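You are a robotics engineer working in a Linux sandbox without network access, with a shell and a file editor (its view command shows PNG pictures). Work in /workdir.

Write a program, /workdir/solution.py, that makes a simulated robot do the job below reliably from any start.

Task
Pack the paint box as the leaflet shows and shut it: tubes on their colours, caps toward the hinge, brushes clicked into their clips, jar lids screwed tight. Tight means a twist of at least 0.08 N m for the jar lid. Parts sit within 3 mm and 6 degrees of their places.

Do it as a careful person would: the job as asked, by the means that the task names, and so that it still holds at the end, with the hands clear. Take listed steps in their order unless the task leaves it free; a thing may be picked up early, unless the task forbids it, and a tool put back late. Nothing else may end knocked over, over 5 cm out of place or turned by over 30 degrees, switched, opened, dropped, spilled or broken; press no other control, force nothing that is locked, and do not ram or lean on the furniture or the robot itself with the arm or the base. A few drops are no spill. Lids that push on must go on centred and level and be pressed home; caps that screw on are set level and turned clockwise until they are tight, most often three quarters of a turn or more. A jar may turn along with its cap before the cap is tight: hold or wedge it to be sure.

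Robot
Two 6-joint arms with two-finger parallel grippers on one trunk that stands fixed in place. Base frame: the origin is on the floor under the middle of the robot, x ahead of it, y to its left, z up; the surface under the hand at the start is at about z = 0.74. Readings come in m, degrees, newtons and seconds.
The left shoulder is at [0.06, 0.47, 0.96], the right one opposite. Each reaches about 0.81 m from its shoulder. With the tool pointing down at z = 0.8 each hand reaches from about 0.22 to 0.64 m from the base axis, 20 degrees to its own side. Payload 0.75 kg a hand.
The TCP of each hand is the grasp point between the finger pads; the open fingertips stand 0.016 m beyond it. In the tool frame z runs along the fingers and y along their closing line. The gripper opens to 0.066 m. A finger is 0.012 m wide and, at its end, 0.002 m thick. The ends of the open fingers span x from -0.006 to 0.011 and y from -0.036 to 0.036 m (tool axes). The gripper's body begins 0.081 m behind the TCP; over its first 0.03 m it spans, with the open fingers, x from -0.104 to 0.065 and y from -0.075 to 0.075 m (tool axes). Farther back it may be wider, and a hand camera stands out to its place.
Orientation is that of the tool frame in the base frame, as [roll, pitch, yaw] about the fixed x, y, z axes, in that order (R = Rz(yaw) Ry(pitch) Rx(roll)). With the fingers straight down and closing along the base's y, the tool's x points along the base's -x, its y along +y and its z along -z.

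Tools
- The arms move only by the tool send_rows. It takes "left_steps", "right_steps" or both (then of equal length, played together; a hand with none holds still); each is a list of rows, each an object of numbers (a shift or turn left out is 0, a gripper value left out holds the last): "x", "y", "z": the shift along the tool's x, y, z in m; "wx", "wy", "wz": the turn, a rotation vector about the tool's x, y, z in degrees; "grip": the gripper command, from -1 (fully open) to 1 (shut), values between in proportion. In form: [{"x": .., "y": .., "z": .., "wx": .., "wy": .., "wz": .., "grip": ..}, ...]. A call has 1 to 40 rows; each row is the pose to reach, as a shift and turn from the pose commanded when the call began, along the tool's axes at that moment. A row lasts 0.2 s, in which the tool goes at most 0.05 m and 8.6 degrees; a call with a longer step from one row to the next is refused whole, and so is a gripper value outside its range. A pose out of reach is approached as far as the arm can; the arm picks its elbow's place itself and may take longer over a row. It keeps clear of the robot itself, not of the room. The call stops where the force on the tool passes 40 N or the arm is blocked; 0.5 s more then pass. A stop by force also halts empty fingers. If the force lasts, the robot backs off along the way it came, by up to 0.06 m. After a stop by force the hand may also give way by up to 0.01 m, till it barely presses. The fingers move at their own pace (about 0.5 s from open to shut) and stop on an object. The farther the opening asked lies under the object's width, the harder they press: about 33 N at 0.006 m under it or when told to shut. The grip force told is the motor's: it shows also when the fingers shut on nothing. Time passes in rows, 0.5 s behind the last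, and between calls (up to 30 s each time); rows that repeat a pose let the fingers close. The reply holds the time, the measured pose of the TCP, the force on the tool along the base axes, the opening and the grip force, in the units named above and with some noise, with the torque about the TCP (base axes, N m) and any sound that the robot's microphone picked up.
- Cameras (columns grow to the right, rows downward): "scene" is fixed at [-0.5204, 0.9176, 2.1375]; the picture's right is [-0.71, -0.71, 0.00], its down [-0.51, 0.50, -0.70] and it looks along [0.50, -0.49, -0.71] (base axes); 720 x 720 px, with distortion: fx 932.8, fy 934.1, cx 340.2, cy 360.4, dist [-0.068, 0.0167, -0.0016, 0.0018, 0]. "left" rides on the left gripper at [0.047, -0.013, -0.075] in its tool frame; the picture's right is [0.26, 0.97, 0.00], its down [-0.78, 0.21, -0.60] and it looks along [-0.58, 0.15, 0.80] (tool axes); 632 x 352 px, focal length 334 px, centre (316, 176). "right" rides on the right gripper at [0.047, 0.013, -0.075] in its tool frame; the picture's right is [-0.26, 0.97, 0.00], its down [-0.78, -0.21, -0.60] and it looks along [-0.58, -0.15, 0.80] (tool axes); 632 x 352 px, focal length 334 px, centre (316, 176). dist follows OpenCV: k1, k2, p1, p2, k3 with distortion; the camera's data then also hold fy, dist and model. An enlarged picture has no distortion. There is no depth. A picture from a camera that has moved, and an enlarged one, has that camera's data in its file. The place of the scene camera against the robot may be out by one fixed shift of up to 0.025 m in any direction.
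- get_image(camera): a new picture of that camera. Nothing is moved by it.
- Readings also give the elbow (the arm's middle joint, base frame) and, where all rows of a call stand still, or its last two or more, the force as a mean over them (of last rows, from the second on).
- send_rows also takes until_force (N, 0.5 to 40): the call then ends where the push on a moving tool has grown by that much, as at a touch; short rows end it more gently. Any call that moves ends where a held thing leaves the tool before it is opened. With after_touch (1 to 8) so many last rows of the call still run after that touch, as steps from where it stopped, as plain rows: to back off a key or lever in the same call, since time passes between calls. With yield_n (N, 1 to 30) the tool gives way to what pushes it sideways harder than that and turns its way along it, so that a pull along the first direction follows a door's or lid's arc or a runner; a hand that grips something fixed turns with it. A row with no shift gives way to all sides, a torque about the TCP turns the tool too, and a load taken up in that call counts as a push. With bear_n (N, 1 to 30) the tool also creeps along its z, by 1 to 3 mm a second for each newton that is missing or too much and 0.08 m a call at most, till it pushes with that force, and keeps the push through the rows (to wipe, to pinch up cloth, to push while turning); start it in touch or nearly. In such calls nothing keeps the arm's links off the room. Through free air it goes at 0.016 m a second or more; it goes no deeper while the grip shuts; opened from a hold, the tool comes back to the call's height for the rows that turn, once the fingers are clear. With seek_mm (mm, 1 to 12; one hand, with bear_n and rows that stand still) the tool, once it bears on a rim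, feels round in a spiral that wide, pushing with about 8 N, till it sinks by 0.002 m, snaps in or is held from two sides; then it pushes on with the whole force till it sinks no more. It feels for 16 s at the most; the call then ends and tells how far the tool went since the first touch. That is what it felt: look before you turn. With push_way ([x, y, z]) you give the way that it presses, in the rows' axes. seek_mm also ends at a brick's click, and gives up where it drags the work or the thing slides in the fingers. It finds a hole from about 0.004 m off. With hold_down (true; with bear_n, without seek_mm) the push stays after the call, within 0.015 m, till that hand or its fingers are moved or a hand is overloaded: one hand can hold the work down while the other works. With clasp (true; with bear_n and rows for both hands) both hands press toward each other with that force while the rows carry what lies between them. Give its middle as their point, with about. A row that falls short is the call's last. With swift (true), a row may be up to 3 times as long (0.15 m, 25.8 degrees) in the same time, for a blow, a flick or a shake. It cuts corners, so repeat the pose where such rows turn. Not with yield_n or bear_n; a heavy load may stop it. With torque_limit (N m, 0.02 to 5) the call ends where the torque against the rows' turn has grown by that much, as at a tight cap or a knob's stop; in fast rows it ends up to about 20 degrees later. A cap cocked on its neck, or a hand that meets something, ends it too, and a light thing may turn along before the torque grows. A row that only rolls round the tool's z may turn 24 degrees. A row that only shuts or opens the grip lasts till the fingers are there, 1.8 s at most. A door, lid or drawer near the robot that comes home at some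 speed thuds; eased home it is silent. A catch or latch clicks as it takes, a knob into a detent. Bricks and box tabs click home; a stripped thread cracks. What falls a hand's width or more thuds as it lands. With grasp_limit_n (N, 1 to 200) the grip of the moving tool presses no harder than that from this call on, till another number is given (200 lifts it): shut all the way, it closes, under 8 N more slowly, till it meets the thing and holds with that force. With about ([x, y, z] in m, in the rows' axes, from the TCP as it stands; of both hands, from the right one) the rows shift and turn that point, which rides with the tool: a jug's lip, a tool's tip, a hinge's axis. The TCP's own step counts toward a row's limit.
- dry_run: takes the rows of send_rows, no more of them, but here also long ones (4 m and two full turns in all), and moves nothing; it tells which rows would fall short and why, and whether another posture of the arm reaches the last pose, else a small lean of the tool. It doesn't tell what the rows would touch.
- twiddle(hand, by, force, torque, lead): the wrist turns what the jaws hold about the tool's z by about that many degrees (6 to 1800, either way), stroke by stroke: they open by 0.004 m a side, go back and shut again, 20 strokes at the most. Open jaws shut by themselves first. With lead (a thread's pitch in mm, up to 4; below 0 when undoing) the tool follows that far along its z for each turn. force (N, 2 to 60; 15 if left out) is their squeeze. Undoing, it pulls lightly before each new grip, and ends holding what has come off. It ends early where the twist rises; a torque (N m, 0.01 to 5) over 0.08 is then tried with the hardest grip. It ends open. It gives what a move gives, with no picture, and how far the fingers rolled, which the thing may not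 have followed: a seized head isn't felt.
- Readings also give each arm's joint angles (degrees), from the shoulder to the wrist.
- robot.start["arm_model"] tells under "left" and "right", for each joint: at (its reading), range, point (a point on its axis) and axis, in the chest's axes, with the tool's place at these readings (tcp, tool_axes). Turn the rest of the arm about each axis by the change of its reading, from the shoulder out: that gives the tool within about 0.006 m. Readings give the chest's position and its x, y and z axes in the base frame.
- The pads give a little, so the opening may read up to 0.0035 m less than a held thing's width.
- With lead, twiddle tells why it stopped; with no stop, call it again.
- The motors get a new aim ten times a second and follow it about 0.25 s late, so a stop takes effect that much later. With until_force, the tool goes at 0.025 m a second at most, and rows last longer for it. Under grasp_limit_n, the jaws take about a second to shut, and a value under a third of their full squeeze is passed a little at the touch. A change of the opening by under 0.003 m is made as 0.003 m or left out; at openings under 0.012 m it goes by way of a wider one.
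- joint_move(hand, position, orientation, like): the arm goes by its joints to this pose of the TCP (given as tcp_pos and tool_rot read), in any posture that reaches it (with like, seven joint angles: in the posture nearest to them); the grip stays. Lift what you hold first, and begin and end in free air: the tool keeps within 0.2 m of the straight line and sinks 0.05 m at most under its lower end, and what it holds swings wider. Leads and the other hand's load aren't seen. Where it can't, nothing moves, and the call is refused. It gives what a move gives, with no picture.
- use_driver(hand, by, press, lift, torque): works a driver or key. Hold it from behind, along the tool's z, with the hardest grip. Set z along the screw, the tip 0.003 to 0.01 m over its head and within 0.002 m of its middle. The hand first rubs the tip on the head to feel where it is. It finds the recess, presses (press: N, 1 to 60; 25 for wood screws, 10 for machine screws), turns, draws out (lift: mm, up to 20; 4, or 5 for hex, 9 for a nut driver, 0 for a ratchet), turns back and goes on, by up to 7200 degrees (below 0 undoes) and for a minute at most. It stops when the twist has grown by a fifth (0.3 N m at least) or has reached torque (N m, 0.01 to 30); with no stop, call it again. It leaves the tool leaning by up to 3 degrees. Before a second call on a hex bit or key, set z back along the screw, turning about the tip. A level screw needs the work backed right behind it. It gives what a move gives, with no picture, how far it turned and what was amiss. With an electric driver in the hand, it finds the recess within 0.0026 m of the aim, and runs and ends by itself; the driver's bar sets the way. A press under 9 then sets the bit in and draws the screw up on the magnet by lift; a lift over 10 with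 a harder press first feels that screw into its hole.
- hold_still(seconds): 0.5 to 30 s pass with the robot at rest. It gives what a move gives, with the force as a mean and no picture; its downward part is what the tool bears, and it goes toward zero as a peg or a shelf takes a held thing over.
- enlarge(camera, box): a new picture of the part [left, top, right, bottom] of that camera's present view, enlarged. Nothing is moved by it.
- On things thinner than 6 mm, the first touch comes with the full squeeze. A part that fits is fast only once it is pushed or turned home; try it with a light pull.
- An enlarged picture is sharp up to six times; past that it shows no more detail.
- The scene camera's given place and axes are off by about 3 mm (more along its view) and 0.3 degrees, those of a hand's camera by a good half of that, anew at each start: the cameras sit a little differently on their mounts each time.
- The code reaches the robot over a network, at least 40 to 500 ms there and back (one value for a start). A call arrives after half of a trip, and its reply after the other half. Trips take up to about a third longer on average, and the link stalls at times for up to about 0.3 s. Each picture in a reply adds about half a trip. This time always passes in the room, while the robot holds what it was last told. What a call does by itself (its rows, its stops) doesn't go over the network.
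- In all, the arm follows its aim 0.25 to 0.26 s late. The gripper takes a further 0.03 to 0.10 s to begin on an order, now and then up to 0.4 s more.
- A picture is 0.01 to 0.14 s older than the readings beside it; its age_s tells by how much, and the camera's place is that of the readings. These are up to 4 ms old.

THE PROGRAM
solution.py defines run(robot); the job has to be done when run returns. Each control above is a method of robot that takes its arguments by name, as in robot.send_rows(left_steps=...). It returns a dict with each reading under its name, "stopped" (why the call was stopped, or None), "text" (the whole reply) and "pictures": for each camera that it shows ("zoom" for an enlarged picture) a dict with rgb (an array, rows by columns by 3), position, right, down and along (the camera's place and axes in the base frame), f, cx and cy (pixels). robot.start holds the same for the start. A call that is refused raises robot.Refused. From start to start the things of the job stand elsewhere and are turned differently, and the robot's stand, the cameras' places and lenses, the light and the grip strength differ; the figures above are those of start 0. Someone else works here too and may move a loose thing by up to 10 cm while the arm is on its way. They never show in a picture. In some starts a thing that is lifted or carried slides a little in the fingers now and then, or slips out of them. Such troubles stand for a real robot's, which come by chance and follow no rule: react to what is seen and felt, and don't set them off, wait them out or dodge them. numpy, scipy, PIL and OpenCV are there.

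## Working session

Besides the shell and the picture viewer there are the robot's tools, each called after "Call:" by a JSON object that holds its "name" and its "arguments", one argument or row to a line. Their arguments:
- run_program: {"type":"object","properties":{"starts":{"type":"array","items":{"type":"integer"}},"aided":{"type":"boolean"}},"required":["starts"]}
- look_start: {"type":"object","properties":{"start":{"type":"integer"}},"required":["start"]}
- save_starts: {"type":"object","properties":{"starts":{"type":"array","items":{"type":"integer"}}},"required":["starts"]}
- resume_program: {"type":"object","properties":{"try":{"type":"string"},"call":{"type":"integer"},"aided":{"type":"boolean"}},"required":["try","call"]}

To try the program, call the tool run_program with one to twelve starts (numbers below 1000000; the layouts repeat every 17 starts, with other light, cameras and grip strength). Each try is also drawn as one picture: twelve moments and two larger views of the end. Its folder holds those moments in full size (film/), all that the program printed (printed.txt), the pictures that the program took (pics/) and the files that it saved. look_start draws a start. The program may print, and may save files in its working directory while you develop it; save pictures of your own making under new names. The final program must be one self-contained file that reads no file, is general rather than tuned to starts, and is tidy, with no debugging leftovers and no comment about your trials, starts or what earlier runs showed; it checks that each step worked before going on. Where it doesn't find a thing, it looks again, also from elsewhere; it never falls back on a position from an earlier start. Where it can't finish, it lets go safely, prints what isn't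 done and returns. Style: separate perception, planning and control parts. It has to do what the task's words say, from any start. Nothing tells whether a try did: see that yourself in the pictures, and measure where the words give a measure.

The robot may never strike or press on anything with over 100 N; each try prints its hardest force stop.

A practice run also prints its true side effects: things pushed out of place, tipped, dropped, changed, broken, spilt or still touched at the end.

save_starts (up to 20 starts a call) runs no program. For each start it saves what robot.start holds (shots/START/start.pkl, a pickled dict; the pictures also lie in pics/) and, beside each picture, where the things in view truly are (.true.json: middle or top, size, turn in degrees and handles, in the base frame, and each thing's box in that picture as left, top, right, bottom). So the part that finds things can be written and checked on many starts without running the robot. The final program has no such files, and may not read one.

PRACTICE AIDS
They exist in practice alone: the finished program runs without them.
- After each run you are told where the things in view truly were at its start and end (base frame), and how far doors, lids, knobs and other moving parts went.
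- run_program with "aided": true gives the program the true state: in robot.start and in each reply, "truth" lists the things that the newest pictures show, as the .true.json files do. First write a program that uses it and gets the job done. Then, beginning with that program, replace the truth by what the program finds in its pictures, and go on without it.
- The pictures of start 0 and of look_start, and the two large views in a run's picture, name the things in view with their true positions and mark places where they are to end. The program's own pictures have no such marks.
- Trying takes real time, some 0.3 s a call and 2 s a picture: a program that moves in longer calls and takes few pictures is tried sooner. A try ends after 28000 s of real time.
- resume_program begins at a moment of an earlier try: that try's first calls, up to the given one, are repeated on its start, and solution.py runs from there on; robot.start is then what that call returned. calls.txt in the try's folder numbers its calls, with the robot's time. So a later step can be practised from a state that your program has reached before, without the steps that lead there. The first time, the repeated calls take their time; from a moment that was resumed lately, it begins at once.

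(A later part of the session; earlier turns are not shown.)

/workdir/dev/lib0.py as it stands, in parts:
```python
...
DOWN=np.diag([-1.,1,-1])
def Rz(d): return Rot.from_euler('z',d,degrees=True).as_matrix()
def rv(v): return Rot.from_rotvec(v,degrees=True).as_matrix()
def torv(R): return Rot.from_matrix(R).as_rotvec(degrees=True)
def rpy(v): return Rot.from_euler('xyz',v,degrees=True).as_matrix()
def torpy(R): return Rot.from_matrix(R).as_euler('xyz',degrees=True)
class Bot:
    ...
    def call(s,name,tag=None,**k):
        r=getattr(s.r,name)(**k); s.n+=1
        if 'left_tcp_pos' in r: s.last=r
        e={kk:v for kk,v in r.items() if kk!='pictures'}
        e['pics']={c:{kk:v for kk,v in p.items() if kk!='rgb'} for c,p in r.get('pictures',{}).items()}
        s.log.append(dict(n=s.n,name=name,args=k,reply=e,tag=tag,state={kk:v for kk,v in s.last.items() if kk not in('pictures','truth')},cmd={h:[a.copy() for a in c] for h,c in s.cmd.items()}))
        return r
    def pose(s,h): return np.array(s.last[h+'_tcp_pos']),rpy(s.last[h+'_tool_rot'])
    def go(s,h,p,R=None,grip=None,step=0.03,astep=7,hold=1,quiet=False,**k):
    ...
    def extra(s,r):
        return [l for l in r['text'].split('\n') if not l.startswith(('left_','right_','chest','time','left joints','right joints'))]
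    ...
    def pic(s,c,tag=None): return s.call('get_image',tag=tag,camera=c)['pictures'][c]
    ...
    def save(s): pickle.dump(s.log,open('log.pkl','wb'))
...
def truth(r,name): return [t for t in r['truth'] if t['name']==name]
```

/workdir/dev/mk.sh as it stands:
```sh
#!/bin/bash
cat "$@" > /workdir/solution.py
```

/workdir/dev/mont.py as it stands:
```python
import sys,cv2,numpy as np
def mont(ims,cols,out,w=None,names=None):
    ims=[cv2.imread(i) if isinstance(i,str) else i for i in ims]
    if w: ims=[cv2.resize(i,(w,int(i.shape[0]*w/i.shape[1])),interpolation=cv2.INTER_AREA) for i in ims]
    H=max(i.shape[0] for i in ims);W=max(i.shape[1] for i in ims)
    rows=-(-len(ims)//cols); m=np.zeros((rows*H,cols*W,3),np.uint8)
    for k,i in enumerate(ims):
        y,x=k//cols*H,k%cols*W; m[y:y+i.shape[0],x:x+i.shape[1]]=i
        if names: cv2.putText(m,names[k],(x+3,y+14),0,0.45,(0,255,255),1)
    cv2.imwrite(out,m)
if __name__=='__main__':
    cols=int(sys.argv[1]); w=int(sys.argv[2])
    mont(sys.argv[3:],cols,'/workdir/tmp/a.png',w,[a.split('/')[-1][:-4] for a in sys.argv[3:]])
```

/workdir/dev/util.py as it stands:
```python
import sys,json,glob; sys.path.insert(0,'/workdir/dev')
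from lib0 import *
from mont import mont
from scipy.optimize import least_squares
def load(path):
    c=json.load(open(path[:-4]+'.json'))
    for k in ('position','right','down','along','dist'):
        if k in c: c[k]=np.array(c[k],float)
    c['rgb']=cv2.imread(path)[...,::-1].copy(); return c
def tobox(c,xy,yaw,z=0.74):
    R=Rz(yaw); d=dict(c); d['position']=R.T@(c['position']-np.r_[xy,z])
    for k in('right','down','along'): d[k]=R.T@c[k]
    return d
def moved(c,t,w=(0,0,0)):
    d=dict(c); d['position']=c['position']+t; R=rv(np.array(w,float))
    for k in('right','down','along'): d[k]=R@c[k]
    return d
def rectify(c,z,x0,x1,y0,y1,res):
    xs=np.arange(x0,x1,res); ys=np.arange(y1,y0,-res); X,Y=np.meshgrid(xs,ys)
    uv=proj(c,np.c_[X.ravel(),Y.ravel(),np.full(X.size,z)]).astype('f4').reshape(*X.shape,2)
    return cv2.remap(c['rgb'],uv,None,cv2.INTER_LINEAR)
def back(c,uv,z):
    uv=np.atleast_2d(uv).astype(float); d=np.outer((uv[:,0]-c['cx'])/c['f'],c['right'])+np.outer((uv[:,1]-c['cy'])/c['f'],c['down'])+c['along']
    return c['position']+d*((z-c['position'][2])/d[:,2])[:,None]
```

View /workdir/tmp/a.png

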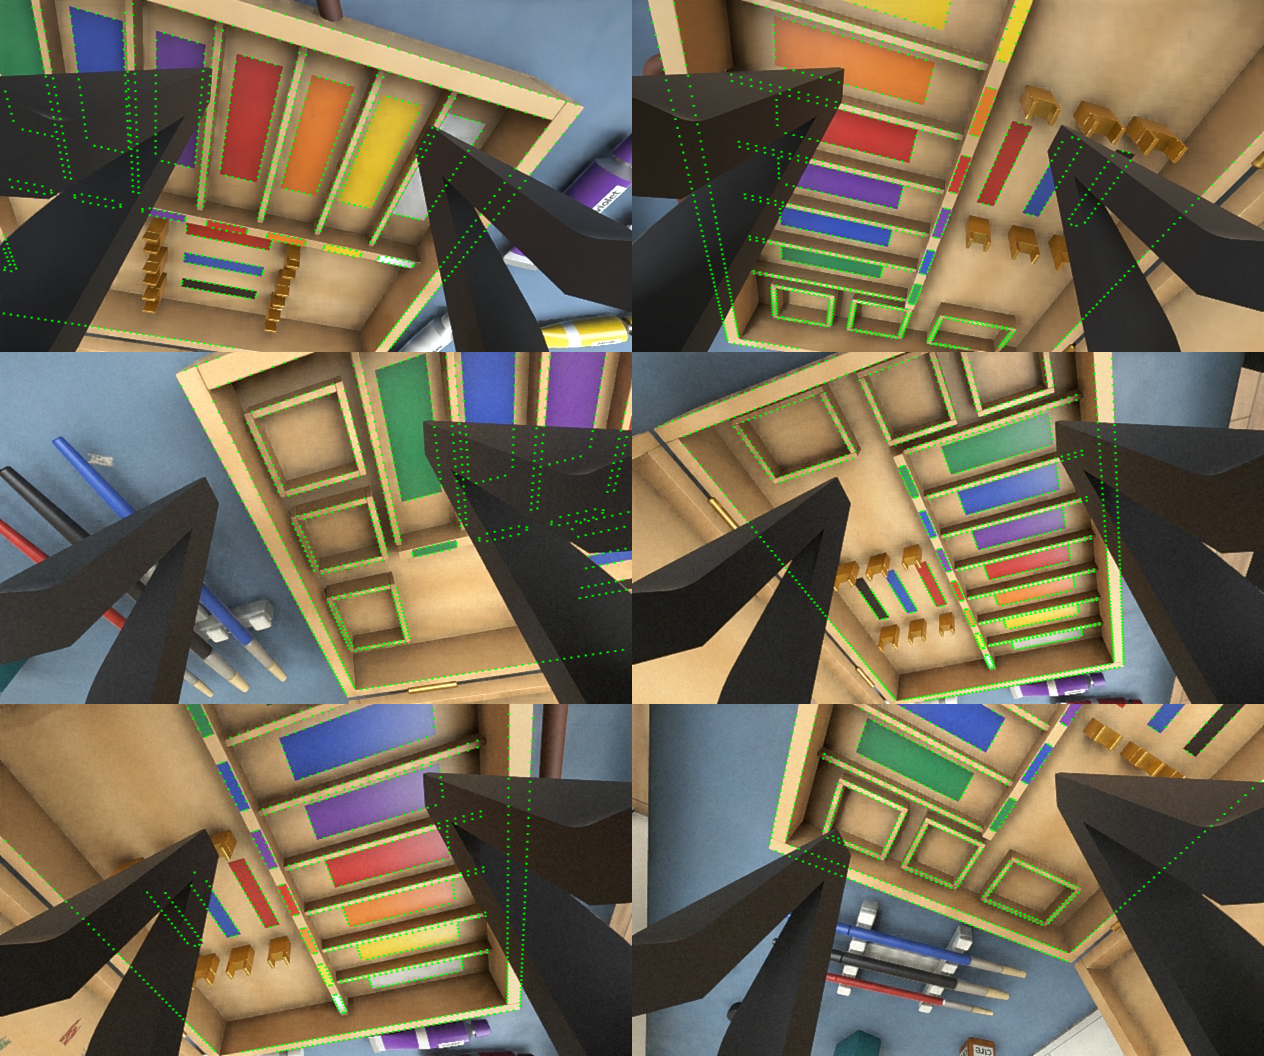

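```bash
cd /workdir
cat > tmp/t.py <<'EOF'
exec(open('/workdir/dev/util.py').read())
p,cams=pickle.load(open('tmp/boxfit.pkl','rb')); log=pickle.load(open('runs/005_start12/log.pkl','rb'))
M=lambda c:np.c_[c['right'],c['down'],c['along']]
ents=[e for e in log if e['name']=='get_image']; fs=[f for f in cams if 'start12' in f]
Rb=Rz(-88); tb=np.r_[.365,.074,.74]+Rb@[0,.0107,0]
out=[]
for e,f in zip(ents,fs):
    h=e['args']['camera']; c=e['reply']['pics'][h]; st=e['state']; pm=np.array(st[h+'_tcp_pos']); Rm=rpy(st[h+'_tool_rot'])
    Rc=Rm.T@M(c); tc=Rm.T@(c['position']-pm)
    Rt=Rb@M(cams[f])@Rc.T; pt=Rb@cams[f]['position']+tb-Rt@tc
    print(f[-13:-4],np.array(st[h+'_joint angles'])[[0,1,3,4,5,6]].round(0),'base d',((pt-pm)*1e3).round(1),torv(Rt@Rm.T).round(1),'tool',(Rm.T@(pt-pm)*1e3).round(1),torv(Rm.T@Rt).round(1),'sag',round((pm-e['cmd'][h][0])[2]*1e3),(tc*1e3).round(1))
    out.append((h,st,pt,Rt))
pickle.dump(out,open('tmp/kin12.pkl','wb'))
EOF
python3 tmp/t.py
```

```text
/005_left [54. 17. 90.  8. 79. 52.] base d [0.7 0.4 2.3] [-0.6  1.2  2.2] tool [-0.3  0.4 -2.4] [ 0.9  1.2 -2.1] sag 5 [ 47.  -12.9 -75.4]
/007_left [ 57.  20. 102.   0.  58.  57.] base d [0.7 1.2 1.5] [-0.7  1.1  2.6] tool [-0.8  1.2 -1.5] [ 0.7  1.1 -2.6] sag 6 [ 47.  -13.  -75.1]
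/011_left [ 57.  25. 104.   0.  51.  57.] base d [1.2 1.3 1.5] [-0.7  1.   2.8] tool [-1.2  1.3 -1.5] [ 0.6  1.  -2.8] sag 5 [ 46.9 -12.9 -75.3]
/016_left [ 57.  22. 102.   0.  58.  57.] base d [0.8 0.9 1.5] [-0.7  1.   2.7] tool [-0.7  1.  -1.5] [ 0.7  1.1 -2.6] sag -11 [ 47.2 -12.9 -75.3]
/018_left [54. 23. 98. -0. 60.  9.] base d [0.3 0.5 1.8] [-0.8  1.2  2.6] tool [ 0.1  0.5 -1.8] [ 1.4  0.2 -2.6] sag 3 [ 46.7 -12.9 -75.1]
/020_left [ 46.  23.  98.  -0.  60. -44.] base d [-0.1 -0.3  1.7] [-1.   1.3  2.6] tool [-0.3 -0.1 -1.7] [ 1.3 -1.  -2.6] sag 2 [ 47.  -12.3 -75.3]
/025_left [ 48.  31.  95.  -0.  55. -42.] base d [0.  0.4 1.9] [-0.9  1.2  2.8] tool [ 0.4 -0.  -1.9] [ 1.3 -0.9 -2.8] sag 2 [ 46.5 -12.5 -74.8]
/029_left [ 55.  35.  85.  -0.  60. -35.] base d [-0.3  0.6  1.7] [-0.8  1.4  2.6] tool [ 0.6 -0.3 -1.7] [ 1.4 -0.8 -2.6] sag 3 [ 46.4 -12.5 -75. ]
/033_left [ 59.  41.  53. -10. 104. -32.] base d [-0.8  0.4  0.8] [-0.7  1.   1.9] tool [ 0.6 -0.8 -0.6] [ 1.6 -0.7 -1.4] sag 3 [ 46.9 -12.4 -75.3]
/038_left [ 49.  30.  88.  -0.  64. -86.] base d [-0.8  0.8  1.8] [-0.8  1.3  2.6] tool [ 0.  -1.2 -1.8] [ 0.4 -1.6 -2.5] sag -12 [ 46.6 -11.9 -75.2]
/040_left [  49.   27.   87.   -0.   68. -131.] base d [-0.8  1.3  1.8] [-0.6  1.3  2.4] tool [-0.9 -1.4 -1.8] [-0.7 -1.4 -2.4] sag -14 [ 47.3 -11.7 -75.2]
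/045_left [54. 22. 95. -0. 65. 54.] base d [0.7 0.7 1.6] [-0.8  1.   2.5] tool [-0.7  0.7 -1.6] [ 0.8  1.1 -2.5] sag -10 [ 47.2 -12.9 -75.3]
/047_left [ 57.  28.  83.  -0.  70. 102.] base d [0.6 1.6 1.6] [-0.6  1.2  2.4] tool [-1.6  0.7 -1.6] [-0.4  1.3 -2.4] sag 2 [ 47.2 -12.8 -75.4]
/049_left [ 57.  28.  83.  -0.  70. 147.] base d [0.4 2.5 2. ] [-0.6  1.3  2.4] tool [-2.5 -0.4 -2. ] [-1.3  0.6 -2.4] sag 2 [ 47.5 -12.7 -75.1]
/052_left [ 57.  22. 101.  -0.  58.  58.] base d [0.7 1.1 1.7] [-0.7  1.   2.7] tool [-0.7  1.2 -1.7] [ 0.7  1.1 -2.6] sag -9 [ 47.2 -13.1 -75.2]
057_right [60. 38. 56.  8. 91. 60.] base d [ 1.6 -0.9  1. ] [-0.8  0.1 -1.2] tool [-1.3 -0.9 -1.3] [0.6 0.1 1.3] sag 3 [ 48.5  12.2 -76.8]
059_right [62. 35. 80.  0. 68. 62.] base d [ 1.3 -0.1  0.9] [-0.5  0.1 -1.2] tool [-1.3 -0.1 -0.9] [0.5 0.1 1.2] sag -12 [ 48.2  12.1 -76.8]
063_right [60. 38. 80. -0. 62. 60.] base d [1.2 0.  0.5] [-0.5  0.2 -1.2] tool [-1.2  0.  -0.5] [0.5 0.2 1.2] sag 6 [ 48.2  12.3 -76.9]
068_right [55. 44. 67.  0. 69. 55.] base d [ 1.  -0.7  0.5] [-0.5  0.2 -1.2] tool [-1.  -0.7 -0.5] [0.5 0.2 1.2] sag 3 [ 48.2  12.2 -76.7]
072_right [59. 38. 74. -0. 70. 14.] base d [ 1.1 -0.1  1. ] [-0.6  0.2 -1.3] tool [-0.7 -0.9 -1. ] [0.2 0.5 1.3] sag -13 [ 48.2  13.2 -76.6]
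075_right [ 56.  39.  69.  -0.  72. -33.] base d [ 0.3 -0.2  0.9] [-0.6  0.3 -1.3] tool [ 0.2 -0.3 -0.9] [-0.4  0.6  1.3] sag 4 [ 47.5  13.5 -76.6]
079_right [ 61.  60.  38.  -0.  83. -29.] base d [ 0.9 -0.6  1.1] [-0.6  0.3 -1.4] tool [ 0.6 -0.9 -1.1] [-0.3  0.6  1.4] sag 4 [ 47.2  13.7 -76.8]
083_right [ 55.  45.  56.  -0.  81. -79.] base d [ 0.3 -1.1  1. ] [-0.7  0.3 -1.3] tool [ 1.   0.5 -1. ] [-0.7  0.2  1.3] sag -15 [ 46.4  13.5 -76.6]
086_right [  55.   44.   57.   -0.   81. -125.] base d [-0.2 -1.4  1.1] [-0.7  0.2 -1.4] tool [-0.2  1.4 -1. ] [-0.7 -0.2  1.4] sag -17 [ 46.4  12.7 -76.7]
089_right [60. 38. 69. -0. 76. 59.] base d [ 1.4 -0.9  0.8] [-0.6  0.1 -1.3] tool [-1.4 -1.  -0.8] [0.5 0.2 1.3] sag -15 [ 48.1  12.3 -76.9]
091_right [ 61.  50.  48.  -0.  82. 106.] base d [ 1.6 -1.8  1.4] [-0.6  0.2 -1.4] tool [-2.4 -0.1 -1.4] [ 0.5 -0.3  1.4] sag 3 [ 47.8  11.8 -76.6]
093_right [ 61.  50.  48.  -0.  82. 150.] base d [ 1.3 -1.8  1.2] [-0.6  0.2 -1.4] tool [-1.8  1.3 -1.2] [ 0.2 -0.6  1.4] sag 2 [ 46.8  11.6 -76.7]
098_right [62. 35. 80. -0. 67. 62.] base d [ 1.6 -0.3  0.8] [-0.5  0.1 -1.2] tool [-1.6 -0.3 -0.8] [0.5 0.2 1.2] sag -12 [ 48.6  12.3 -76.9]
```

```bash
cd /workdir && cat > tmp/t.py <<'EOF'
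exec(open('/workdir/dev/util.py').read())
M=lambda c:np.c_[c['right'],c['down'],c['along']]
ims=[]
for s in range(17):
    d=pickle.load(open(f'shots/{s}/start.pkl','rb')); o=''
    for h in('left','right'):
        c=d['pictures'][h]; Rm=rpy(d[h+'_tool_rot']); pm=np.array(d[h+'_tcp_pos'])
        o+=f"{(Rm.T@(c['position']-pm)*1e3).round(1)} {torpy(Rm.T@M(c)).round(2)} "
    print(s,o)
    if s<12:
        a=d['pictures']['left']['rgb'][...,::-1]
        im=np.vstack([cv2.resize(a[55:115,180:230],None,fx=3,fy=3,interpolation=cv2.INTER_NEAREST),cv2.resize(a[110:170,405:455],None,fx=3,fy=3,interpolation=cv2.INTER_NEAREST)])
        im[::30]=(0,255,0); im[:,::30]=(0,255,0); ims.append(im)
mont(ims,12,'tmp/a.png')
EOF
python3 tmp/t.py
```

```text
0 [ 47.1 -12.2 -75.4] [-36.64   0.13  75.28] [ 46.6  12.7 -76.6] [-36.63   0.14 105.04] 
1 [ 46.6 -12.5 -75. ] [-36.55  -0.01  75.16] [ 47.5  11.7 -76.4] [-36.6    0.01 104.8 ] 
2 [ 46.8 -12.7 -75.4] [-36.73   0.03  75.19] [ 47.6  11.7 -76.6] [-36.74   0.09 104.85] 
3 [ 47.5 -12.  -74.9] [-36.63   0.07  75.23] [ 46.1  12.1 -76.4] [-36.57   0.03 104.82] 
4 [ 46.6 -12.5 -75.3] [-36.65   0.02  75.3 ] [ 47.1  11.1 -76.8] [-36.68  -0.   104.85] 
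5 [ 46.9 -13.  -75.3] [-36.69   0.1   75.06] [ 47.7  11.9 -76.4] [-36.59   0.08 104.77] 
6 [ 46.9 -12.6 -74.7] [-36.58  -0.    75.21] [ 47.1  11.6 -76.3] [-36.51  -0.01 104.83] 
7 [ 47.1 -12.3 -75.3] [-36.62  -0.07  75.08] [ 46.7  13.2 -76.2] [-36.65  -0.07 104.76] 
8 [ 47.2 -12.9 -75.2] [-36.68  -0.    75.14] [ 48.2  12.8 -76.9] [-36.68  -0.05 104.9 ] 
9 [ 47.  -12.8 -75.1] [-36.66  -0.1   75.25] [ 47.9  11.7 -76.6] [-36.67  -0.01 104.94] 
10 [ 46.6 -12.9 -75.1] [-36.6   -0.01  75.14] [ 48.2  11.6 -76.7] [-36.67  -0.07 104.77] 
11 [ 47.4 -12.3 -75.2] [-36.66  -0.07  75.16] [ 46.2  13.1 -76.5] [-36.66  -0.02 104.8 ] 
12 [ 47.  -13.  -75.1] [-36.66   0.05  75.08] [ 48.2  12.6 -77. ] [-36.61   0.06 104.84] 
13 [ 47.8 -12.6 -75.2] [-36.5    0.01  75.13] [ 48.2  13.1 -76.7] [-36.56  -0.01 104.89] 
14 [ 47.1 -12.2 -75.2] [-36.52   0.    75.2 ] [ 45.8  12.7 -76.8] [-36.52  -0.05 104.92] 
15 [ 46.7 -12.4 -75.2] [-36.56   0.02  75.17] [ 46.6  11.9 -76.5] [-36.55   0.05 104.87] 
16 [ 47.3 -12.8 -75.1] [-36.61   0.06  75.17] [ 47.8  13.3 -76.6] [-36.6    0.11 104.85] 
```

View /workdir/tmp/a.png

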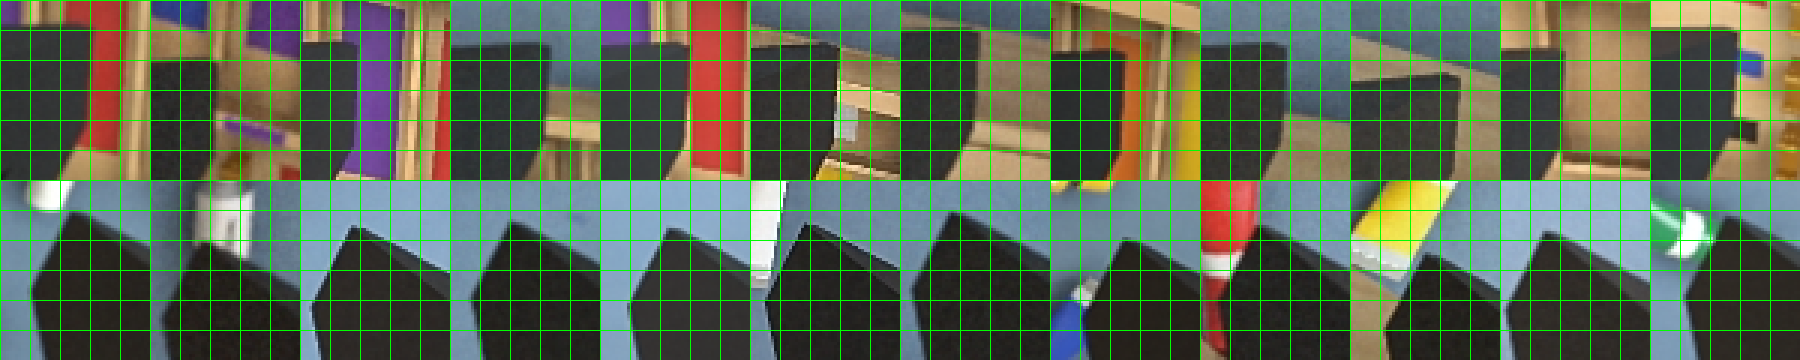

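```bash
cd /workdir && cat >> dev/lib0.py <<'EOF'
# own joints: q=[azimuth, shoulder, elbow, roll, pitch, spin] deg ; readings: left q1,q4,q6 negated
SH={'left':np.array([.06,.47,.96]),'right':np.array([.06,-.47,.96])}
def Ry(d): return rv([0,d,0])
def Rx(d): return rv([d,0,0])
def fk(h,q):
    A=Rz(q[0])@Ry(q[1]); e=SH[h]+A@[.06,0,.3]; B=A@Ry(q[2]); w=e+B@[0,0,.3]; R=B@Rz(q[3])@Ry(q[4])@Rz(q[5])
    return w+R[:,2]*.2,R
def ik(h,p,R):
    w=p-R[:,2]*.2-SH[h]; az=math.atan2(w[1],w[0]); r=math.hypot(w[0],w[1]); d=np.linalg.norm(w); a=math.hypot(.06,.3); o=math.atan2(.06,.3)
    bend=math.acos(np.clip((d*d-a*a-.09)/(.6*a),-1,1)); up=math.atan2(r,w[2])-math.atan2(.3*math.sin(bend),a+.3*math.cos(bend))
    q=np.degrees([az,up-o,bend+o]); M=(Rz(q[0])@Ry(q[1]+q[2])).T@R
    return np.r_[q,np.degrees([math.atan2(M[1,2],M[0,2]),math.acos(M[2,2]),math.atan2(M[2,1],-M[2,0])])]
def qread(h,st):
    q=np.array(st[h+'_joint angles'])[[0,1,3,4,5,6]]
    return q*([-1,1,1,-1,1,-1] if h=='left' else 1)
EOF
cat > tmp/t.py <<'EOF'
exec(open('/workdir/dev/util.py').read())
log=pickle.load(open('runs/005_start12/log.pkl','rb')); prev={}
for e in log:
    if e['name']!='send_rows': continue
    h='left' if 'left_steps' in e['args'] else 'right'; st=e['state']; pm=np.array(st[h+'_tcp_pos']); Rm=rpy(st[h+'_tool_rot'])
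    qm=ik(h,pm,Rm); qc=ik(h,*e['cmd'][h]); 
    print(h[0],'ik-read',(qm-qread(h,st)).round(1),'cmd-meas',(qc-qm).round(2),'move',(qc-prev.get(h,qc)).round(0)); prev[h]=qc
for h in('left','right'):
    D=[o for o in pickle.load(open('tmp/kin12.pkl','rb')) if o[0]==h]
    def res(x):
        r=[]
        for _,st,pt,Rt in D:
            q=ik(h,np.array(st[h+'_tcp_pos']),rpy(st[h+'_tool_rot'])); p,R=fk(h,q+x[:6]); 
            r.append(np.r_[(p+R@x[6:9]*1e-3+x[12:15]*1e-3-pt)*1e3,torv(R@rv(x[9:12])@Rt.T)*5])
        return np.r_[np.ravel(r),x*.05]
    r=least_squares(res,np.zeros(15)); print(r.x.round(2),r.fun[:-15].reshape(-1,6).std(0))
EOF
python3 tmp/t.py
```

```text
r ik-read [-0.  -0.1  0.   0.   0.  -0. ] cmd-meas [ 0.49 -0.41  0.27 -0.63 -0.51  0.48] move [0. 0. 0. 0. 0. 0.]
l ik-read [ 0.  -0.1  0.   0.1  0.1 -0.1] cmd-meas [ 0.09 -0.95  0.14 -0.18 -0.52  0.09] move [0. 0. 0. 0. 0. 0.]
l ik-read [-0.  -0.1  0.1  0.1  0.  -0.1] cmd-meas [ 0.31  0.52  0.21 -0.39 -0.55  0.29] move [  2.  12.   5.  -8. -11.   4.]
l ik-read [ 0.  -0.1  0.1  0.1  0.  -0.1] cmd-meas [-0.28  0.77  0.12 -0.04 -0.75 -0.06] move [ -4.   3.  12.   8. -21.  -6.]
l ik-read [-0.  -0.1  0.1  0.  -0.  -0.1] cmd-meas [-0.26  0.56  0.35 -0.04 -0.78 -0.04] move [ 0.  6.  2.  0. -8.  0.]
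l ik-read [ 0.1 -0.1  0.  -0.   0.1 -0. ] cmd-meas [-0.32 -1.61  0.12  0.04 -0.68 -0.17] move [ 0. -6. -2.  0.  8.  0.]
l ik-read [ 0.  -0.1  0.1 -0.  -0.  -0.1] cmd-meas [-0.06  0.32  0.08 -0.18 -0.73 -0.07] move [ 3.  3. -4.  0.  2. 48.]
l ik-read [ 0.  -0.1  0.2 -0.  -0.1 -0. ] cmd-meas [ 0.08  0.28  0.06 -0.08 -0.7   0.12] move [ 9. -0.  0.  0. -0. 54.]
l ik-read [ 0.  -0.1  0.1 -0.   0.1  0. ] cmd-meas [-0.51  0.78 -1.07 -0.05 -0.35 -0.47] move [-3.  9. -4.  0. -5. -3.]
l ik-read [ 0.  -0.2  0.2 -0.  -0.1  0. ] cmd-meas [-0.33  0.59 -0.5  -0.07 -0.17 -0.3 ] move [-7.  4. -9.  0.  6. -7.]
l ik-read [-0.  -0.1  0.   0.   0.   0. ] cmd-meas [-0.07  0.13  0.35 -0.03 -0.7  -0.07] move [ -4.   5. -31.  10.  43.  -3.]
l ik-read [-0.  -0.1  0.1 -0.  -0.  -0.1] cmd-meas [ 0.16 -1.97  0.74 -0.28 -0.9   0.39] move [ 11. -13.  36. -10. -41.  55.]
l ik-read [ 0.1 -0.1  0.1 -0.1  0.   0.1] cmd-meas [ 0.06 -1.77  0.09  0.01 -0.58  0.03] move [ 0. -2. -2.  0.  5. 45.]
l ik-read [ 0.  -0.1  0.1  0.  -0.1 -0.1] cmd-meas [-0.15 -1.5   0.17 -0.12 -0.34 -0.21] move [  -5.   -5.    8.    0.   -3. -185.]
l ik-read [-0.1 -0.   0.   0.   0.1 -0.1] cmd-meas [-0.06  0.13  0.14 -0.14 -0.61 -0.11] move [ -3.   7. -12.   0.   5. -48.]
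l ik-read [ 0.  -0.   0.  -0.   0.  -0.1] cmd-meas [-0.06  0.13  0.15 -0.08 -0.58 -0.03] move [  0.   0.   0.   0.   0. -45.]
l ik-read [-0.  -0.2  0.1  0.1 -0.  -0. ] cmd-meas [-0.06 -1.58  0.56 -0.38 -0.79  0.33] move [ -0.  -7.  19.   0. -11.  90.]
l ik-read [ 0.1 -0.1  0.1 -0.   0.1  0.1] cmd-meas [-0.5   0.19  0.41  0.34 -0.72 -0.64] move [ 80. -49.   7.   0.  41.  20.]
r ik-read [-0.  -0.1  0.1 -0.  -0.1  0.1] cmd-meas [-0.08  0.68 -0.26  0.11 -0.22 -0.38] move [ 78.  34. -24.   0. -10.  18.]
r ik-read [-0.  -0.1  0.1 -0.  -0.   0.1] cmd-meas [ 0.15  0.09  0.36  0.2  -0.8  -0.01] move [  5.  32. -29.   9.   1.   5.]
r ik-read [-0.  -0.1  0.1 -0.1 -0.   0.1] cmd-meas [-0.04 -1.96  0.88  0.11 -1.46 -0.16] move [  2.  -5.  24.  -9. -24.   2.]
r ik-read [-0.  -0.2  0.1 -0.  -0.1  0. ] cmd-meas [-0.24  0.79 -0.17  0.11 -0.8  -0.29] move [-2.  6. -1.  0. -5. -2.]
r ik-read [-0.  -0.1  0.1 -0.  -0.1  0.1] cmd-meas [-0.29  0.39 -0.16  0.01 -0.6  -0.3 ] move [ -5.   6. -13.   0.   7.  -5.]
r ik-read [-0.  -0.1  0.1 -0.  -0.   0.1] cmd-meas [ 0.21 -1.93  0.74  0.22 -0.83 -0.36] move [  5.  -9.   8.   0.   0. -40.]
r ik-read [ 0.  -0.1  0.1 -0.   0.   0.1] cmd-meas [-0.21  0.52 -0.18  0.12 -0.5  -0.44] move [ -3.   3.  -6.   0.   3. -48.]
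r ik-read [ 0.  -0.1  0.  -0.   0.   0. ] cmd-meas [ 0.05  0.6  -0.48  0.15 -0.39 -0.07] move [  5.  21. -32.   0.  11.   5.]
r ik-read [-0.  -0.1  0.1  0.1  0.  -0. ] cmd-meas [-0.15 -2.48  1.58  0.11 -1.25 -0.38] move [ -6. -18.  21.   0.  -3. -51.]
r ik-read [ 0.  -0.2  0.1  0.   0.   0.1] cmd-meas [-0.1  -2.22  0.77  0.07 -0.94 -0.19] move [  0.   0.   0.   0.   0. -45.]
r ik-read [ 0.1 -0.1  0.2 -0.  -0.1  0. ] cmd-meas [ 0.03 -2.26  1.11  0.24 -1.38  0.39] move [  4.  -7.  12.   0.  -5. 184.]
r ik-read [-0.  -0.1  0.1 -0.1  0.1  0.1] cmd-meas [-0.01 -0.12  0.72  0.15 -1.17 -0.03] move [  1.  15. -21.   0.   7.  46.]
r ik-read [ 0.  -0.2  0.1 -0.1  0.   0.1] cmd-meas [-0.02 -0.13  0.68  0.16 -1.04  0.16] move [ 0.  0.  0.  0.  0. 45.]
r ik-read [ 0.  -0.1  0.1 -0.1 -0.   0.1] cmd-meas [ 0.12 -1.74  0.58  0.28 -0.85 -0.39] move [  1. -17.  32.   0. -15. -89.]
[ 0.12 -0.17  0.15 -1.59  0.19 -0.85 -0.81 -0.54 -1.24  0.13 -0.14 -0.85  3.92  2.7  -0.26] [0.0909 0.1259 0.1225 0.1736 0.1888 0.1006]
[-0.35 -0.12 -0.32 -0.14  1.07  0.49 -0.59  0.22 -1.32 -0.07 -0.02  0.49 -1.36  2.62 -3.14] [0.1716 0.1622 0.1653 0.181  0.2231 0.2533]
```

```bash
cd /workdir
cat >> dev/lib0.py <<'EOF'
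def fine(b,h,p,R,n=3,tol=0.0012,**k):
    p=np.array(p,float); b.go(h,p,R,quiet=True,**k)
    for i in range(n):
        pm,Rm=b.pose(h)
        if np.linalg.norm(pm-p)<tol: break
        b.go(h,b.cmd[h][0]+p-pm,R@Rm.T@b.cmd[h][1],quiet=True,**k)
    pm,Rm=b.pose(h); print(b.n,'fine',h,((pm-p)*1e3).round(1),torv(Rm@R.T).round(1),b.last['stopped'],b.extra(b.last))
def gv(w): return float(np.clip(1-2*w/0.066,-1,1))
def bpose(r):
    t=truth(r,'paint box')[0]; R=Rz(t['yaw']); return np.r_[t['centre'][:2],.74]+R@[0,.0107,0],R,t['yaw']
def tell(b,*names):
    r=b.call('get_image',camera='scene')
    print('   truth',[{k:v for k,v in t.items() if k in('name','centre','yaw','tilt','now')} for t in r['truth'] if any(n in t['name'] for n in names)])
    return r
EOF
cat > dev/e3.py <<'EOF'
def run(robot):
    b=Bot(robot)
    o,Rb,yaw=bpose(robot.start); W=lambda *l:o+Rb@np.array(l)
    b.go('right',[0.25,-0.55,1.1],Rz(-60)@DOWN,quiet=True)
    h='left'
    R=Rz(yaw)@DOWN
    b.go(h,W(-.026,-.1065,.25),R,grip=gv(.035),quiet=True)
    fine(b,h,W(-.026,-.1065,.07),R)
    fine(b,h,W(-.026,-.1065,.031),R); b.pic(h)
    b.go(h,b.cmd[h][0],grip=1,hold=4); b.pic(h)
    p=b.cmd[h][0]
    b.go(h,p+[-.08,0,0],step=.01); tell(b,'box')
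    b.go(h,p+[-.08,.08,0],step=.01); tell(b,'box');b.pic(h)
    p=p+[-.08,.08,0]; c=p+Rb@[.026,.1065,0]
    for a in (5,10,15,20,25,30,35,40):
        b.go(h,c+Rz(a)@(p-c),Rz(a)@R,astep=2.5,hold=0,quiet=a<40)
    tell(b,'box');b.pic(h)
    b.go(h,b.cmd[h][0]+[0,0,.03],step=.005);tell(b,'box')
    b.go(h,b.cmd[h][0]-[0,0,.03],step=.005)
    b.go(h,b.cmd[h][0],grip=gv(.035),hold=3)
    b.go(h,b.cmd[h][0]+[0,0,.1]); r=tell(b,'box')
    b.save()
EOF
dev/mk.sh dev/lib0.py dev/e3.py
```

```text
(no output)
```

Call:
{"name": "run_program", "arguments": {
  "starts": [1],
  "aided": true
}}

```text
start 1: the program ran to its end; ended at 41 s after 33 calls; force stops 0; side effects: none; picture: runs/006_start1/film.png
truly, at the start (base frame, m): paint box middle [0.458, -0.034, 0.758], turned -91.0 degrees; white paint tube middle [0.454, 0.2, 0.749], turned 114.0 degrees; yellow paint tube middle [0.374, 0.326, 0.749], turned -65.0 degrees; orange paint tube middle [0.65, 0.211, 0.749], turned -82.0 degrees; red paint tube middle [0.31, 0.172, 0.749], turned 110.0 degrees; purple paint tube middle [0.266, 0.345, 0.749], turned -173.0 degrees; blue paint tube middle [0.565, 0.317, 0.749], turned 6.0 degrees; green paint tube middle [0.413, 0.438, 0.749], turned 150.0 degrees; wax jar middle [0.521, -0.437, 0.758], turned -165.0 degrees; wax jar middle [0.636, -0.438, 0.758], turned -164.0 degrees; tack tin middle [0.628, -0.279, 0.759], turned 94.0 degrees; red paint brush middle [0.359, -0.293, 0.756], turned 2.0 degrees; blue paint brush middle [0.357, -0.226, 0.756], turned 2.0 degrees; black paint brush middle [0.358, -0.26, 0.757], turned 2.0 degrees; jar lid middle [0.57, -0.34, 0.745], turned -37.0 degrees; jar lid middle [0.385, -0.472, 0.745],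 turned -45.0 degrees
truly, at the end (base frame, m): paint box middle [0.353, -0.031, 0.758], turned -90.0 degrees; white paint tube middle [0.454, 0.2, 0.749], turned 114.0 degrees; yellow paint tube middle [0.374, 0.326, 0.749], turned -65.0 degrees; orange paint tube middle [0.65, 0.211, 0.749], turned -82.0 degrees; red paint tube middle [0.31, 0.174, 0.749], turned 98.0 degrees; purple paint tube middle [0.266, 0.345, 0.749], turned -173.0 degrees; blue paint tube middle [0.565, 0.317, 0.749], turned 6.0 degrees; green paint tube middle [0.413, 0.438, 0.749], turned 150.0 degrees; wax jar middle [0.521, -0.437, 0.758], turned -165.0 degrees; wax jar middle [0.636, -0.438, 0.758], turned -164.0 degrees; tack tin middle [0.628, -0.279, 0.759], turned 94.0 degrees; red paint brush middle [0.359, -0.293, 0.756], turned 2.0 degrees; blue paint brush middle [0.357, -0.226, 0.756], turned 2.0 degrees; black paint brush middle [0.358, -0.26, 0.757], turned 2.0 degrees; jar lid middle [0.57, -0.34, 0.745], turned -37.0 degrees; jar lid middle [0.385, -0.472, 0.745], turned -45.0 degrees
truly, parts that move: paint box lid turns from 0 (shut) to 105 (open) degrees: 105 at the start, 105 to 105 on the way, 105 at the end
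5 fine left [ 1.1  0.  -0.1] [ 0.2  0.2 -0.2] None []
9 fine left [ 0.3  0.  -6.6] [0.2 0.2 0.2] None []
11 left cmd [ 0.3638 -0.0162  0.757 ] err mm [-0.9  9.7  7. ] rot [0.3 0.2 9.6] F [-0.6, 1.4, 3.3] T [0.2, 0.06, -0.01] w 0.0 25.7 None []
13 left cmd [ 0.2838 -0.0162  0.757 ] err mm [21.1  1.5  6.2] rot [ 0.2 -1.3 10.6] F [17.2, -12.0, 4.3] T [0.32, 0.36, -0.11] w 0.0 25.6 None []
   truth [{'name': 'paint box', 'centre': [0.378, -0.045, 0.758], 'yaw': -88.0, 'tilt': 0}]
15 left cmd [0.2838 0.0638 0.757 ] err mm [-11.6 -14.3  10.6] rot [-1.2 -0.7  9.2] F [6.7, -17.8, 2.7] T [-0.09, 0.02, -0.08] w 0.0 26.0 None []
   truth [{'name': 'paint box', 'centre': [0.342, 0.001, 0.758], 'yaw': -97.0, 'tilt': 0}]
25 left cmd [ 0.2907 -0.0109  0.757 ] err mm [-0.9  0.2 11.6] rot [ 0.9 -0.1  9.5] F [-8.4, 19.5, 9.8] T [-0.12, -0.07, -0.02] w 0.0 25.6 None []
   truth [{'name': 'paint box', 'centre': [0.354, -0.032, 0.758], 'yaw': -90.0, 'tilt': 0}]
28 left cmd [ 0.2907 -0.0109  0.787 ] err mm [ -3.9   4.2 -15. ] rot [2.5 0.6 9.6] F [1.2, -3.0, -5.3] T [-0.16, -0.14, -0.02] w 0.0 26.3 None []
   truth [{'name': 'paint box', 'centre': [0.354, -0.032, 0.758], 'yaw': -90.0, 'tilt': 0}]
30 left cmd [ 0.2907 -0.0109  0.757 ] err mm [ 0.2 -4.  14.6] rot [ 0.1 -0.2  9.6] F [-1.9, 6.5, 10.2] T [0.32, 0.1, -0.03] w 0.0 25.6 None []
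31 left cmd [ 0.2907 -0.0109  0.757 ] err mm [ 3.8 -2.5 15.2] rot [ 0.1 -0.6  9.7] F [3.1, 0.6, 0.6] T [0.03, 0.1, -0.03] w 0.0347 0.1 None []
32 left cmd [ 0.2907 -0.0109  0.857 ] err mm [ -0.5   1.5 -14.4] rot [2.6 0.5 9.9] F [0.8, 1.1, -4.6] T [-0.19, -0.17, -0.02] w 0.035 0.1 None []
   truth [{'name': 'paint box', 'centre': [0.353, -0.031, 0.758], 'yaw': -90.0, 'tilt': 0}]
```

```bash
cd /workdir && python3 dev/mont.py 2 0 $(ls runs/006_start1/pics/*_left.png | sed -n '2,5p') && python3 - <<'EOF'
import pickle
for e in pickle.load(open('/workdir/runs/006_start1/log.pkl','rb'))[4:12]:
    s=e['state'];print(e['n'],e['name'],s['left_tcp_pos'],s['left_tool_rot'],s['left_joint angles'],s['left_grip_width'],e['cmd']['left'][0],e['args'].get('left_steps',[0])[-1])
EOF
```

```text
5 send_rows [0.3638, -0.0063, 0.8099] [-179.8, -0.2, 88.8] [57.5, 53.7, 0.0, 51.8, 0.0, 74.9, -33.8] 0.035 [ 0.36320506 -0.01749606  0.8049    ] {'x': -0.003941362381923245, 'y': 0.0004192551984853098, 'z': -0.004885760290533143, 'wx': -0.23191962743430652, 'wy': -0.1625448986654486, 'wz': -0.09860308430784889}
6 send_rows [0.3606, 0.0003, 0.782] [179.9, -0.1, 98.5] [57.4, 53.9, 0.0, 56.9, -0.2, 69.2, -24.1] 0.035 [ 0.36266835 -0.00633202  0.771     ] {'x': 0.011083876990190469, 'y': -0.0027373057770763588, 'z': 0.0338199444695636, 'wx': 0.134670948011662, 'wy': 0.39050801111689476, 'wz': -9.900655008077852}
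7 send_rows [0.363, -0.0045, 0.7725] [-179.9, -0.1, 89.2] [57.4, 56.2, 0.0, 54.3, 0.0, 69.7, -33.4] 0.0351 [ 0.36473671 -0.01296404  0.76      ] {'x': -0.0065949115568728145, 'y': 0.0021837830490314064, 'z': 0.01100000000000001, 'wx': 0.09148045813750745, 'wy': -0.10806108146567814, 'wz': 9.499907906006149}
8 send_rows [0.3633, -0.0049, 0.7725] [179.9, 0.0, 89.1] [57.5, 56.2, 0.0, 54.2, -0.1, 69.6, -33.4] 0.0353 [ 0.36440506 -0.01479606  0.7585    ] {'x': -0.0018587619392042615, 'y': 9.91567409392585e-06, 'z': 0.0015037254608476686, 'wx': -0.11487396667111005, 'wy': -0.0816358842630036, 'wz': 0.20043562038863152}
9 send_rows [0.363, -0.0063, 0.7644] [-179.8, -0.2, 89.2] [57.5, 57.6, 0.0, 53.2, 0.1, 69.5, -33.3] 0.035 [ 0.36377341 -0.01622808  0.757     ] {'x': -0.0015192350762530736, 'y': -0.00035565436059759785, 'z': 0.0015050221770703802, 'wx': 0.09889854345427726, 'wy': -0.016993263173023077, 'wz': 0.09965091354761296}
10 get_image [0.363, -0.0063, 0.7644] [-179.8, -0.2, 89.2] [57.5, 57.6, 0.0, 53.2, 0.1, 69.5, -33.3] 0.035 [ 0.36377341 -0.01622808  0.757     ] 0
11 send_rows [0.3629, -0.0065, 0.764] [-179.7, -0.1, 88.8] [57.5, 57.6, 0.0, 53.2, 0.1, 69.4, -33.7] 0.0 [ 0.36377341 -0.01622808  0.757     ] {'x': 0.0, 'y': 0.0, 'z': 0.0, 'wx': 0.0, 'wy': 0.0, 'wz': 0.0, 'grip': 1}
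12 get_image [0.3629, -0.0065, 0.764] [-179.7, -0.1, 88.8] [57.5, 57.6, 0.0, 53.2, 0.1, 69.4, -33.7] 0.0 [ 0.36377341 -0.01622808  0.757     ] 0
```

View /workdir/tmp/a.png

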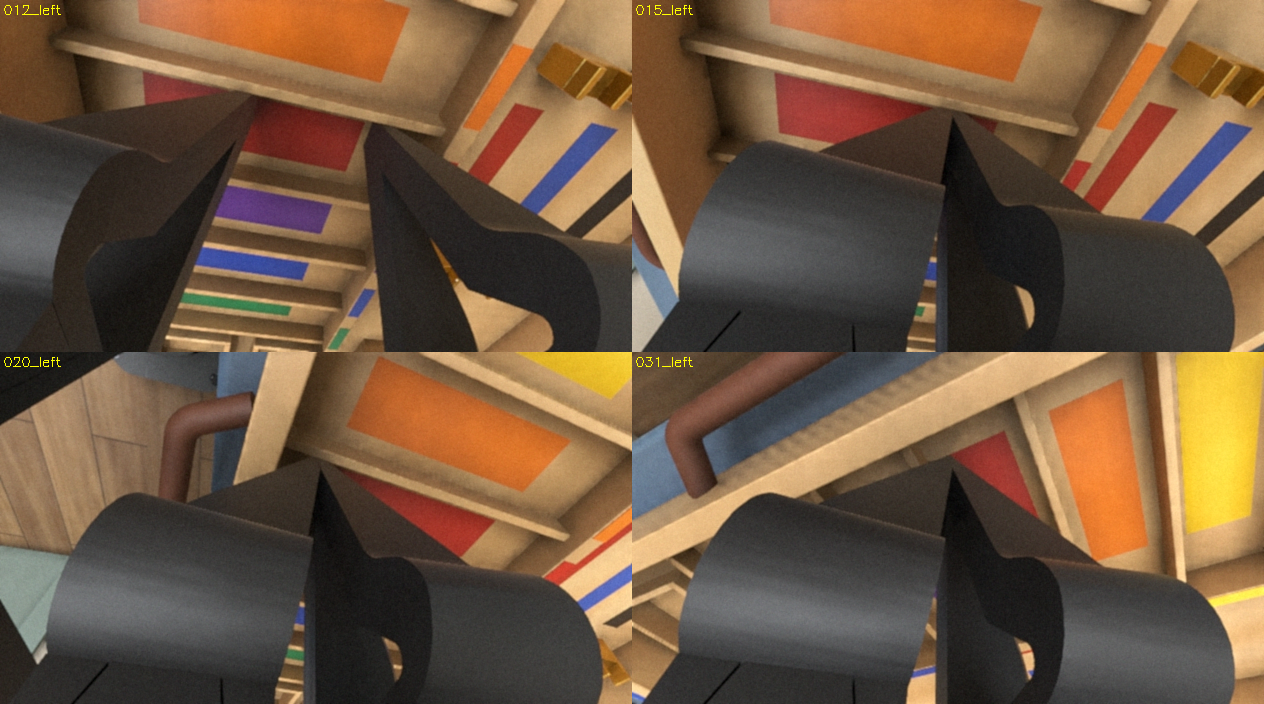

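```bash
cd /workdir && python3 - <<'EOF'
import pickle
for e in pickle.load(open('/workdir/runs/006_start1/log.pkl','rb'))[:12]:
    s=e['state'];print(e['n'],e['name'],s['time'],s['left_tcp_pos'],s['left_tool_rot'],[(t['centre'],t['yaw']) for t in e['reply']['truth'] if t['name']=='paint box'],[l for l in e['reply']['text'].split('\n') if not l.startswith(('left_','right_','chest','time'))])
EOF
```

```text
1 send_rows 3.4 [0.351, 0.0477, 1.0132] [179.2, -0.4, 180.0] [([0.458, -0.034, 0.758], -91.0)] ["right joints allow a turn about the tool's z of: [130.0, -210.0]"]
2 send_rows 6.6 [0.3616, 0.0011, 0.9985] [179.8, 0.0, 99.1] [([0.458, -0.034, 0.758], -91.0)] ['left hand out of reach, approached as far as the arm can: row 13 (row 13: the arm is stretched; short by 0.004 m and 3.0 degrees)', "left joints allow a turn about the tool's z of: [150.0, -190.0]"]
3 send_rows 8.7 [0.3618, 0.0009, 0.82] [179.9, -0.2, 99.0] [([0.422, -0.039, 0.758], -90.0)] ["left joints allow a turn about the tool's z of: [150.0, -200.0]"]
4 send_rows 10.0 [0.363, -0.0024, 0.8051] [-179.8, -0.2, 88.9] [([0.384, -0.045, 0.758], -89.0)] ["left joints allow a turn about the tool's z of: [140.0, -210.0]"]
5 send_rows 11.0 [0.3638, -0.0063, 0.8099] [-179.8, -0.2, 88.8] [([0.384, -0.045, 0.758], -89.0)] ["left joints allow a turn about the tool's z of: [140.0, -200.0]"]
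6 send_rows 12.2 [0.3606, 0.0003, 0.782] [179.9, -0.1, 98.5] [([0.384, -0.045, 0.758], -89.0)] ["left joints allow a turn about the tool's z of: [150.0, -200.0]"]
7 send_rows 13.4 [0.363, -0.0045, 0.7725] [-179.9, -0.1, 89.2] [([0.384, -0.045, 0.758], -89.0)] ["left joints allow a turn about the tool's z of: [140.0, -200.0]"]
8 send_rows 14.4 [0.3633, -0.0049, 0.7725] [179.9, 0.0, 89.1] [([0.384, -0.045, 0.758], -89.0)] ["left joints allow a turn about the tool's z of: [140.0, -200.0]"]
9 send_rows 15.4 [0.363, -0.0063, 0.7644] [-179.8, -0.2, 89.2] [([0.384, -0.045, 0.758], -89.0)] ["left joints allow a turn about the tool's z of: [140.0, -200.0]"]
10 get_image 15.4 [0.363, -0.0063, 0.7644] [-179.8, -0.2, 89.2] [([0.384, -0.045, 0.758], -89.0)] ['taken']
11 send_rows 17.4 [0.3629, -0.0065, 0.764] [-179.7, -0.1, 88.8] [([0.384, -0.045, 0.758], -89.0)] ["left joints allow a turn about the tool's z of: [140.0, -200.0]"]
12 get_image 17.4 [0.3629, -0.0065, 0.764] [-179.7, -0.1, 88.8] [([0.384, -0.045, 0.758], -89.0)] ['taken']
```

```bash
cd /workdir
cat > dev/e3.py <<'EOF'
def run(robot):
    b=Bot(robot)
    o,Rb,yaw=bpose(robot.start); W=lambda *l:o+Rb@np.array(l)
    b.go('right',[0.25,-0.55,1.1],Rz(-60)@DOWN,quiet=True)
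    h='left'
    R=Rz(yaw)@DOWN
    b.go(h,W(-.026,-.1065,.18),R,grip=gv(.035),quiet=True)
    for k in range(2):
        o,Rb,yaw=bpose(b.last); fine(b,h,W(-.026,-.1065,.065),R)
    b.go(h,b.cmd[h][0]-[0,0,.033])
    b.go(h,b.cmd[h][0],grip=1,hold=4); b.pic(h); print(bpose(b.last)[::2])
    p=b.cmd[h][0]
    b.go(h,p+[.07,0,0],step=.01); print(bpose(b.last)[::2])
    b.go(h,p+[.07,.04,0],step=.01); print(bpose(b.last)[::2])
    p=p+[.07,.04,0]; c=p+Rb@[.026,.1065,0]
    for a in range(-5,-61,-5):
        b.go(h,c+Rz(a)@(p-c),Rz(a)@R,astep=2.5,hold=0,quiet=a%20!=0)
        if a%20==0: print(bpose(b.last)[::2])
    b.pic(h)
    b.go(h,b.cmd[h][0]+[0,0,.04],step=.005);tell(b,'box')
    b.go(h,b.cmd[h][0]-[0,0,.04],step=.005)
    b.go(h,b.cmd[h][0],grip=gv(.035),hold=3)
    b.go(h,b.cmd[h][0]+[0,0,.1]); r=tell(b,'box')
    b.save()
EOF
dev/mk.sh dev/lib0.py dev/e3.py
```

```text
(no output)
```

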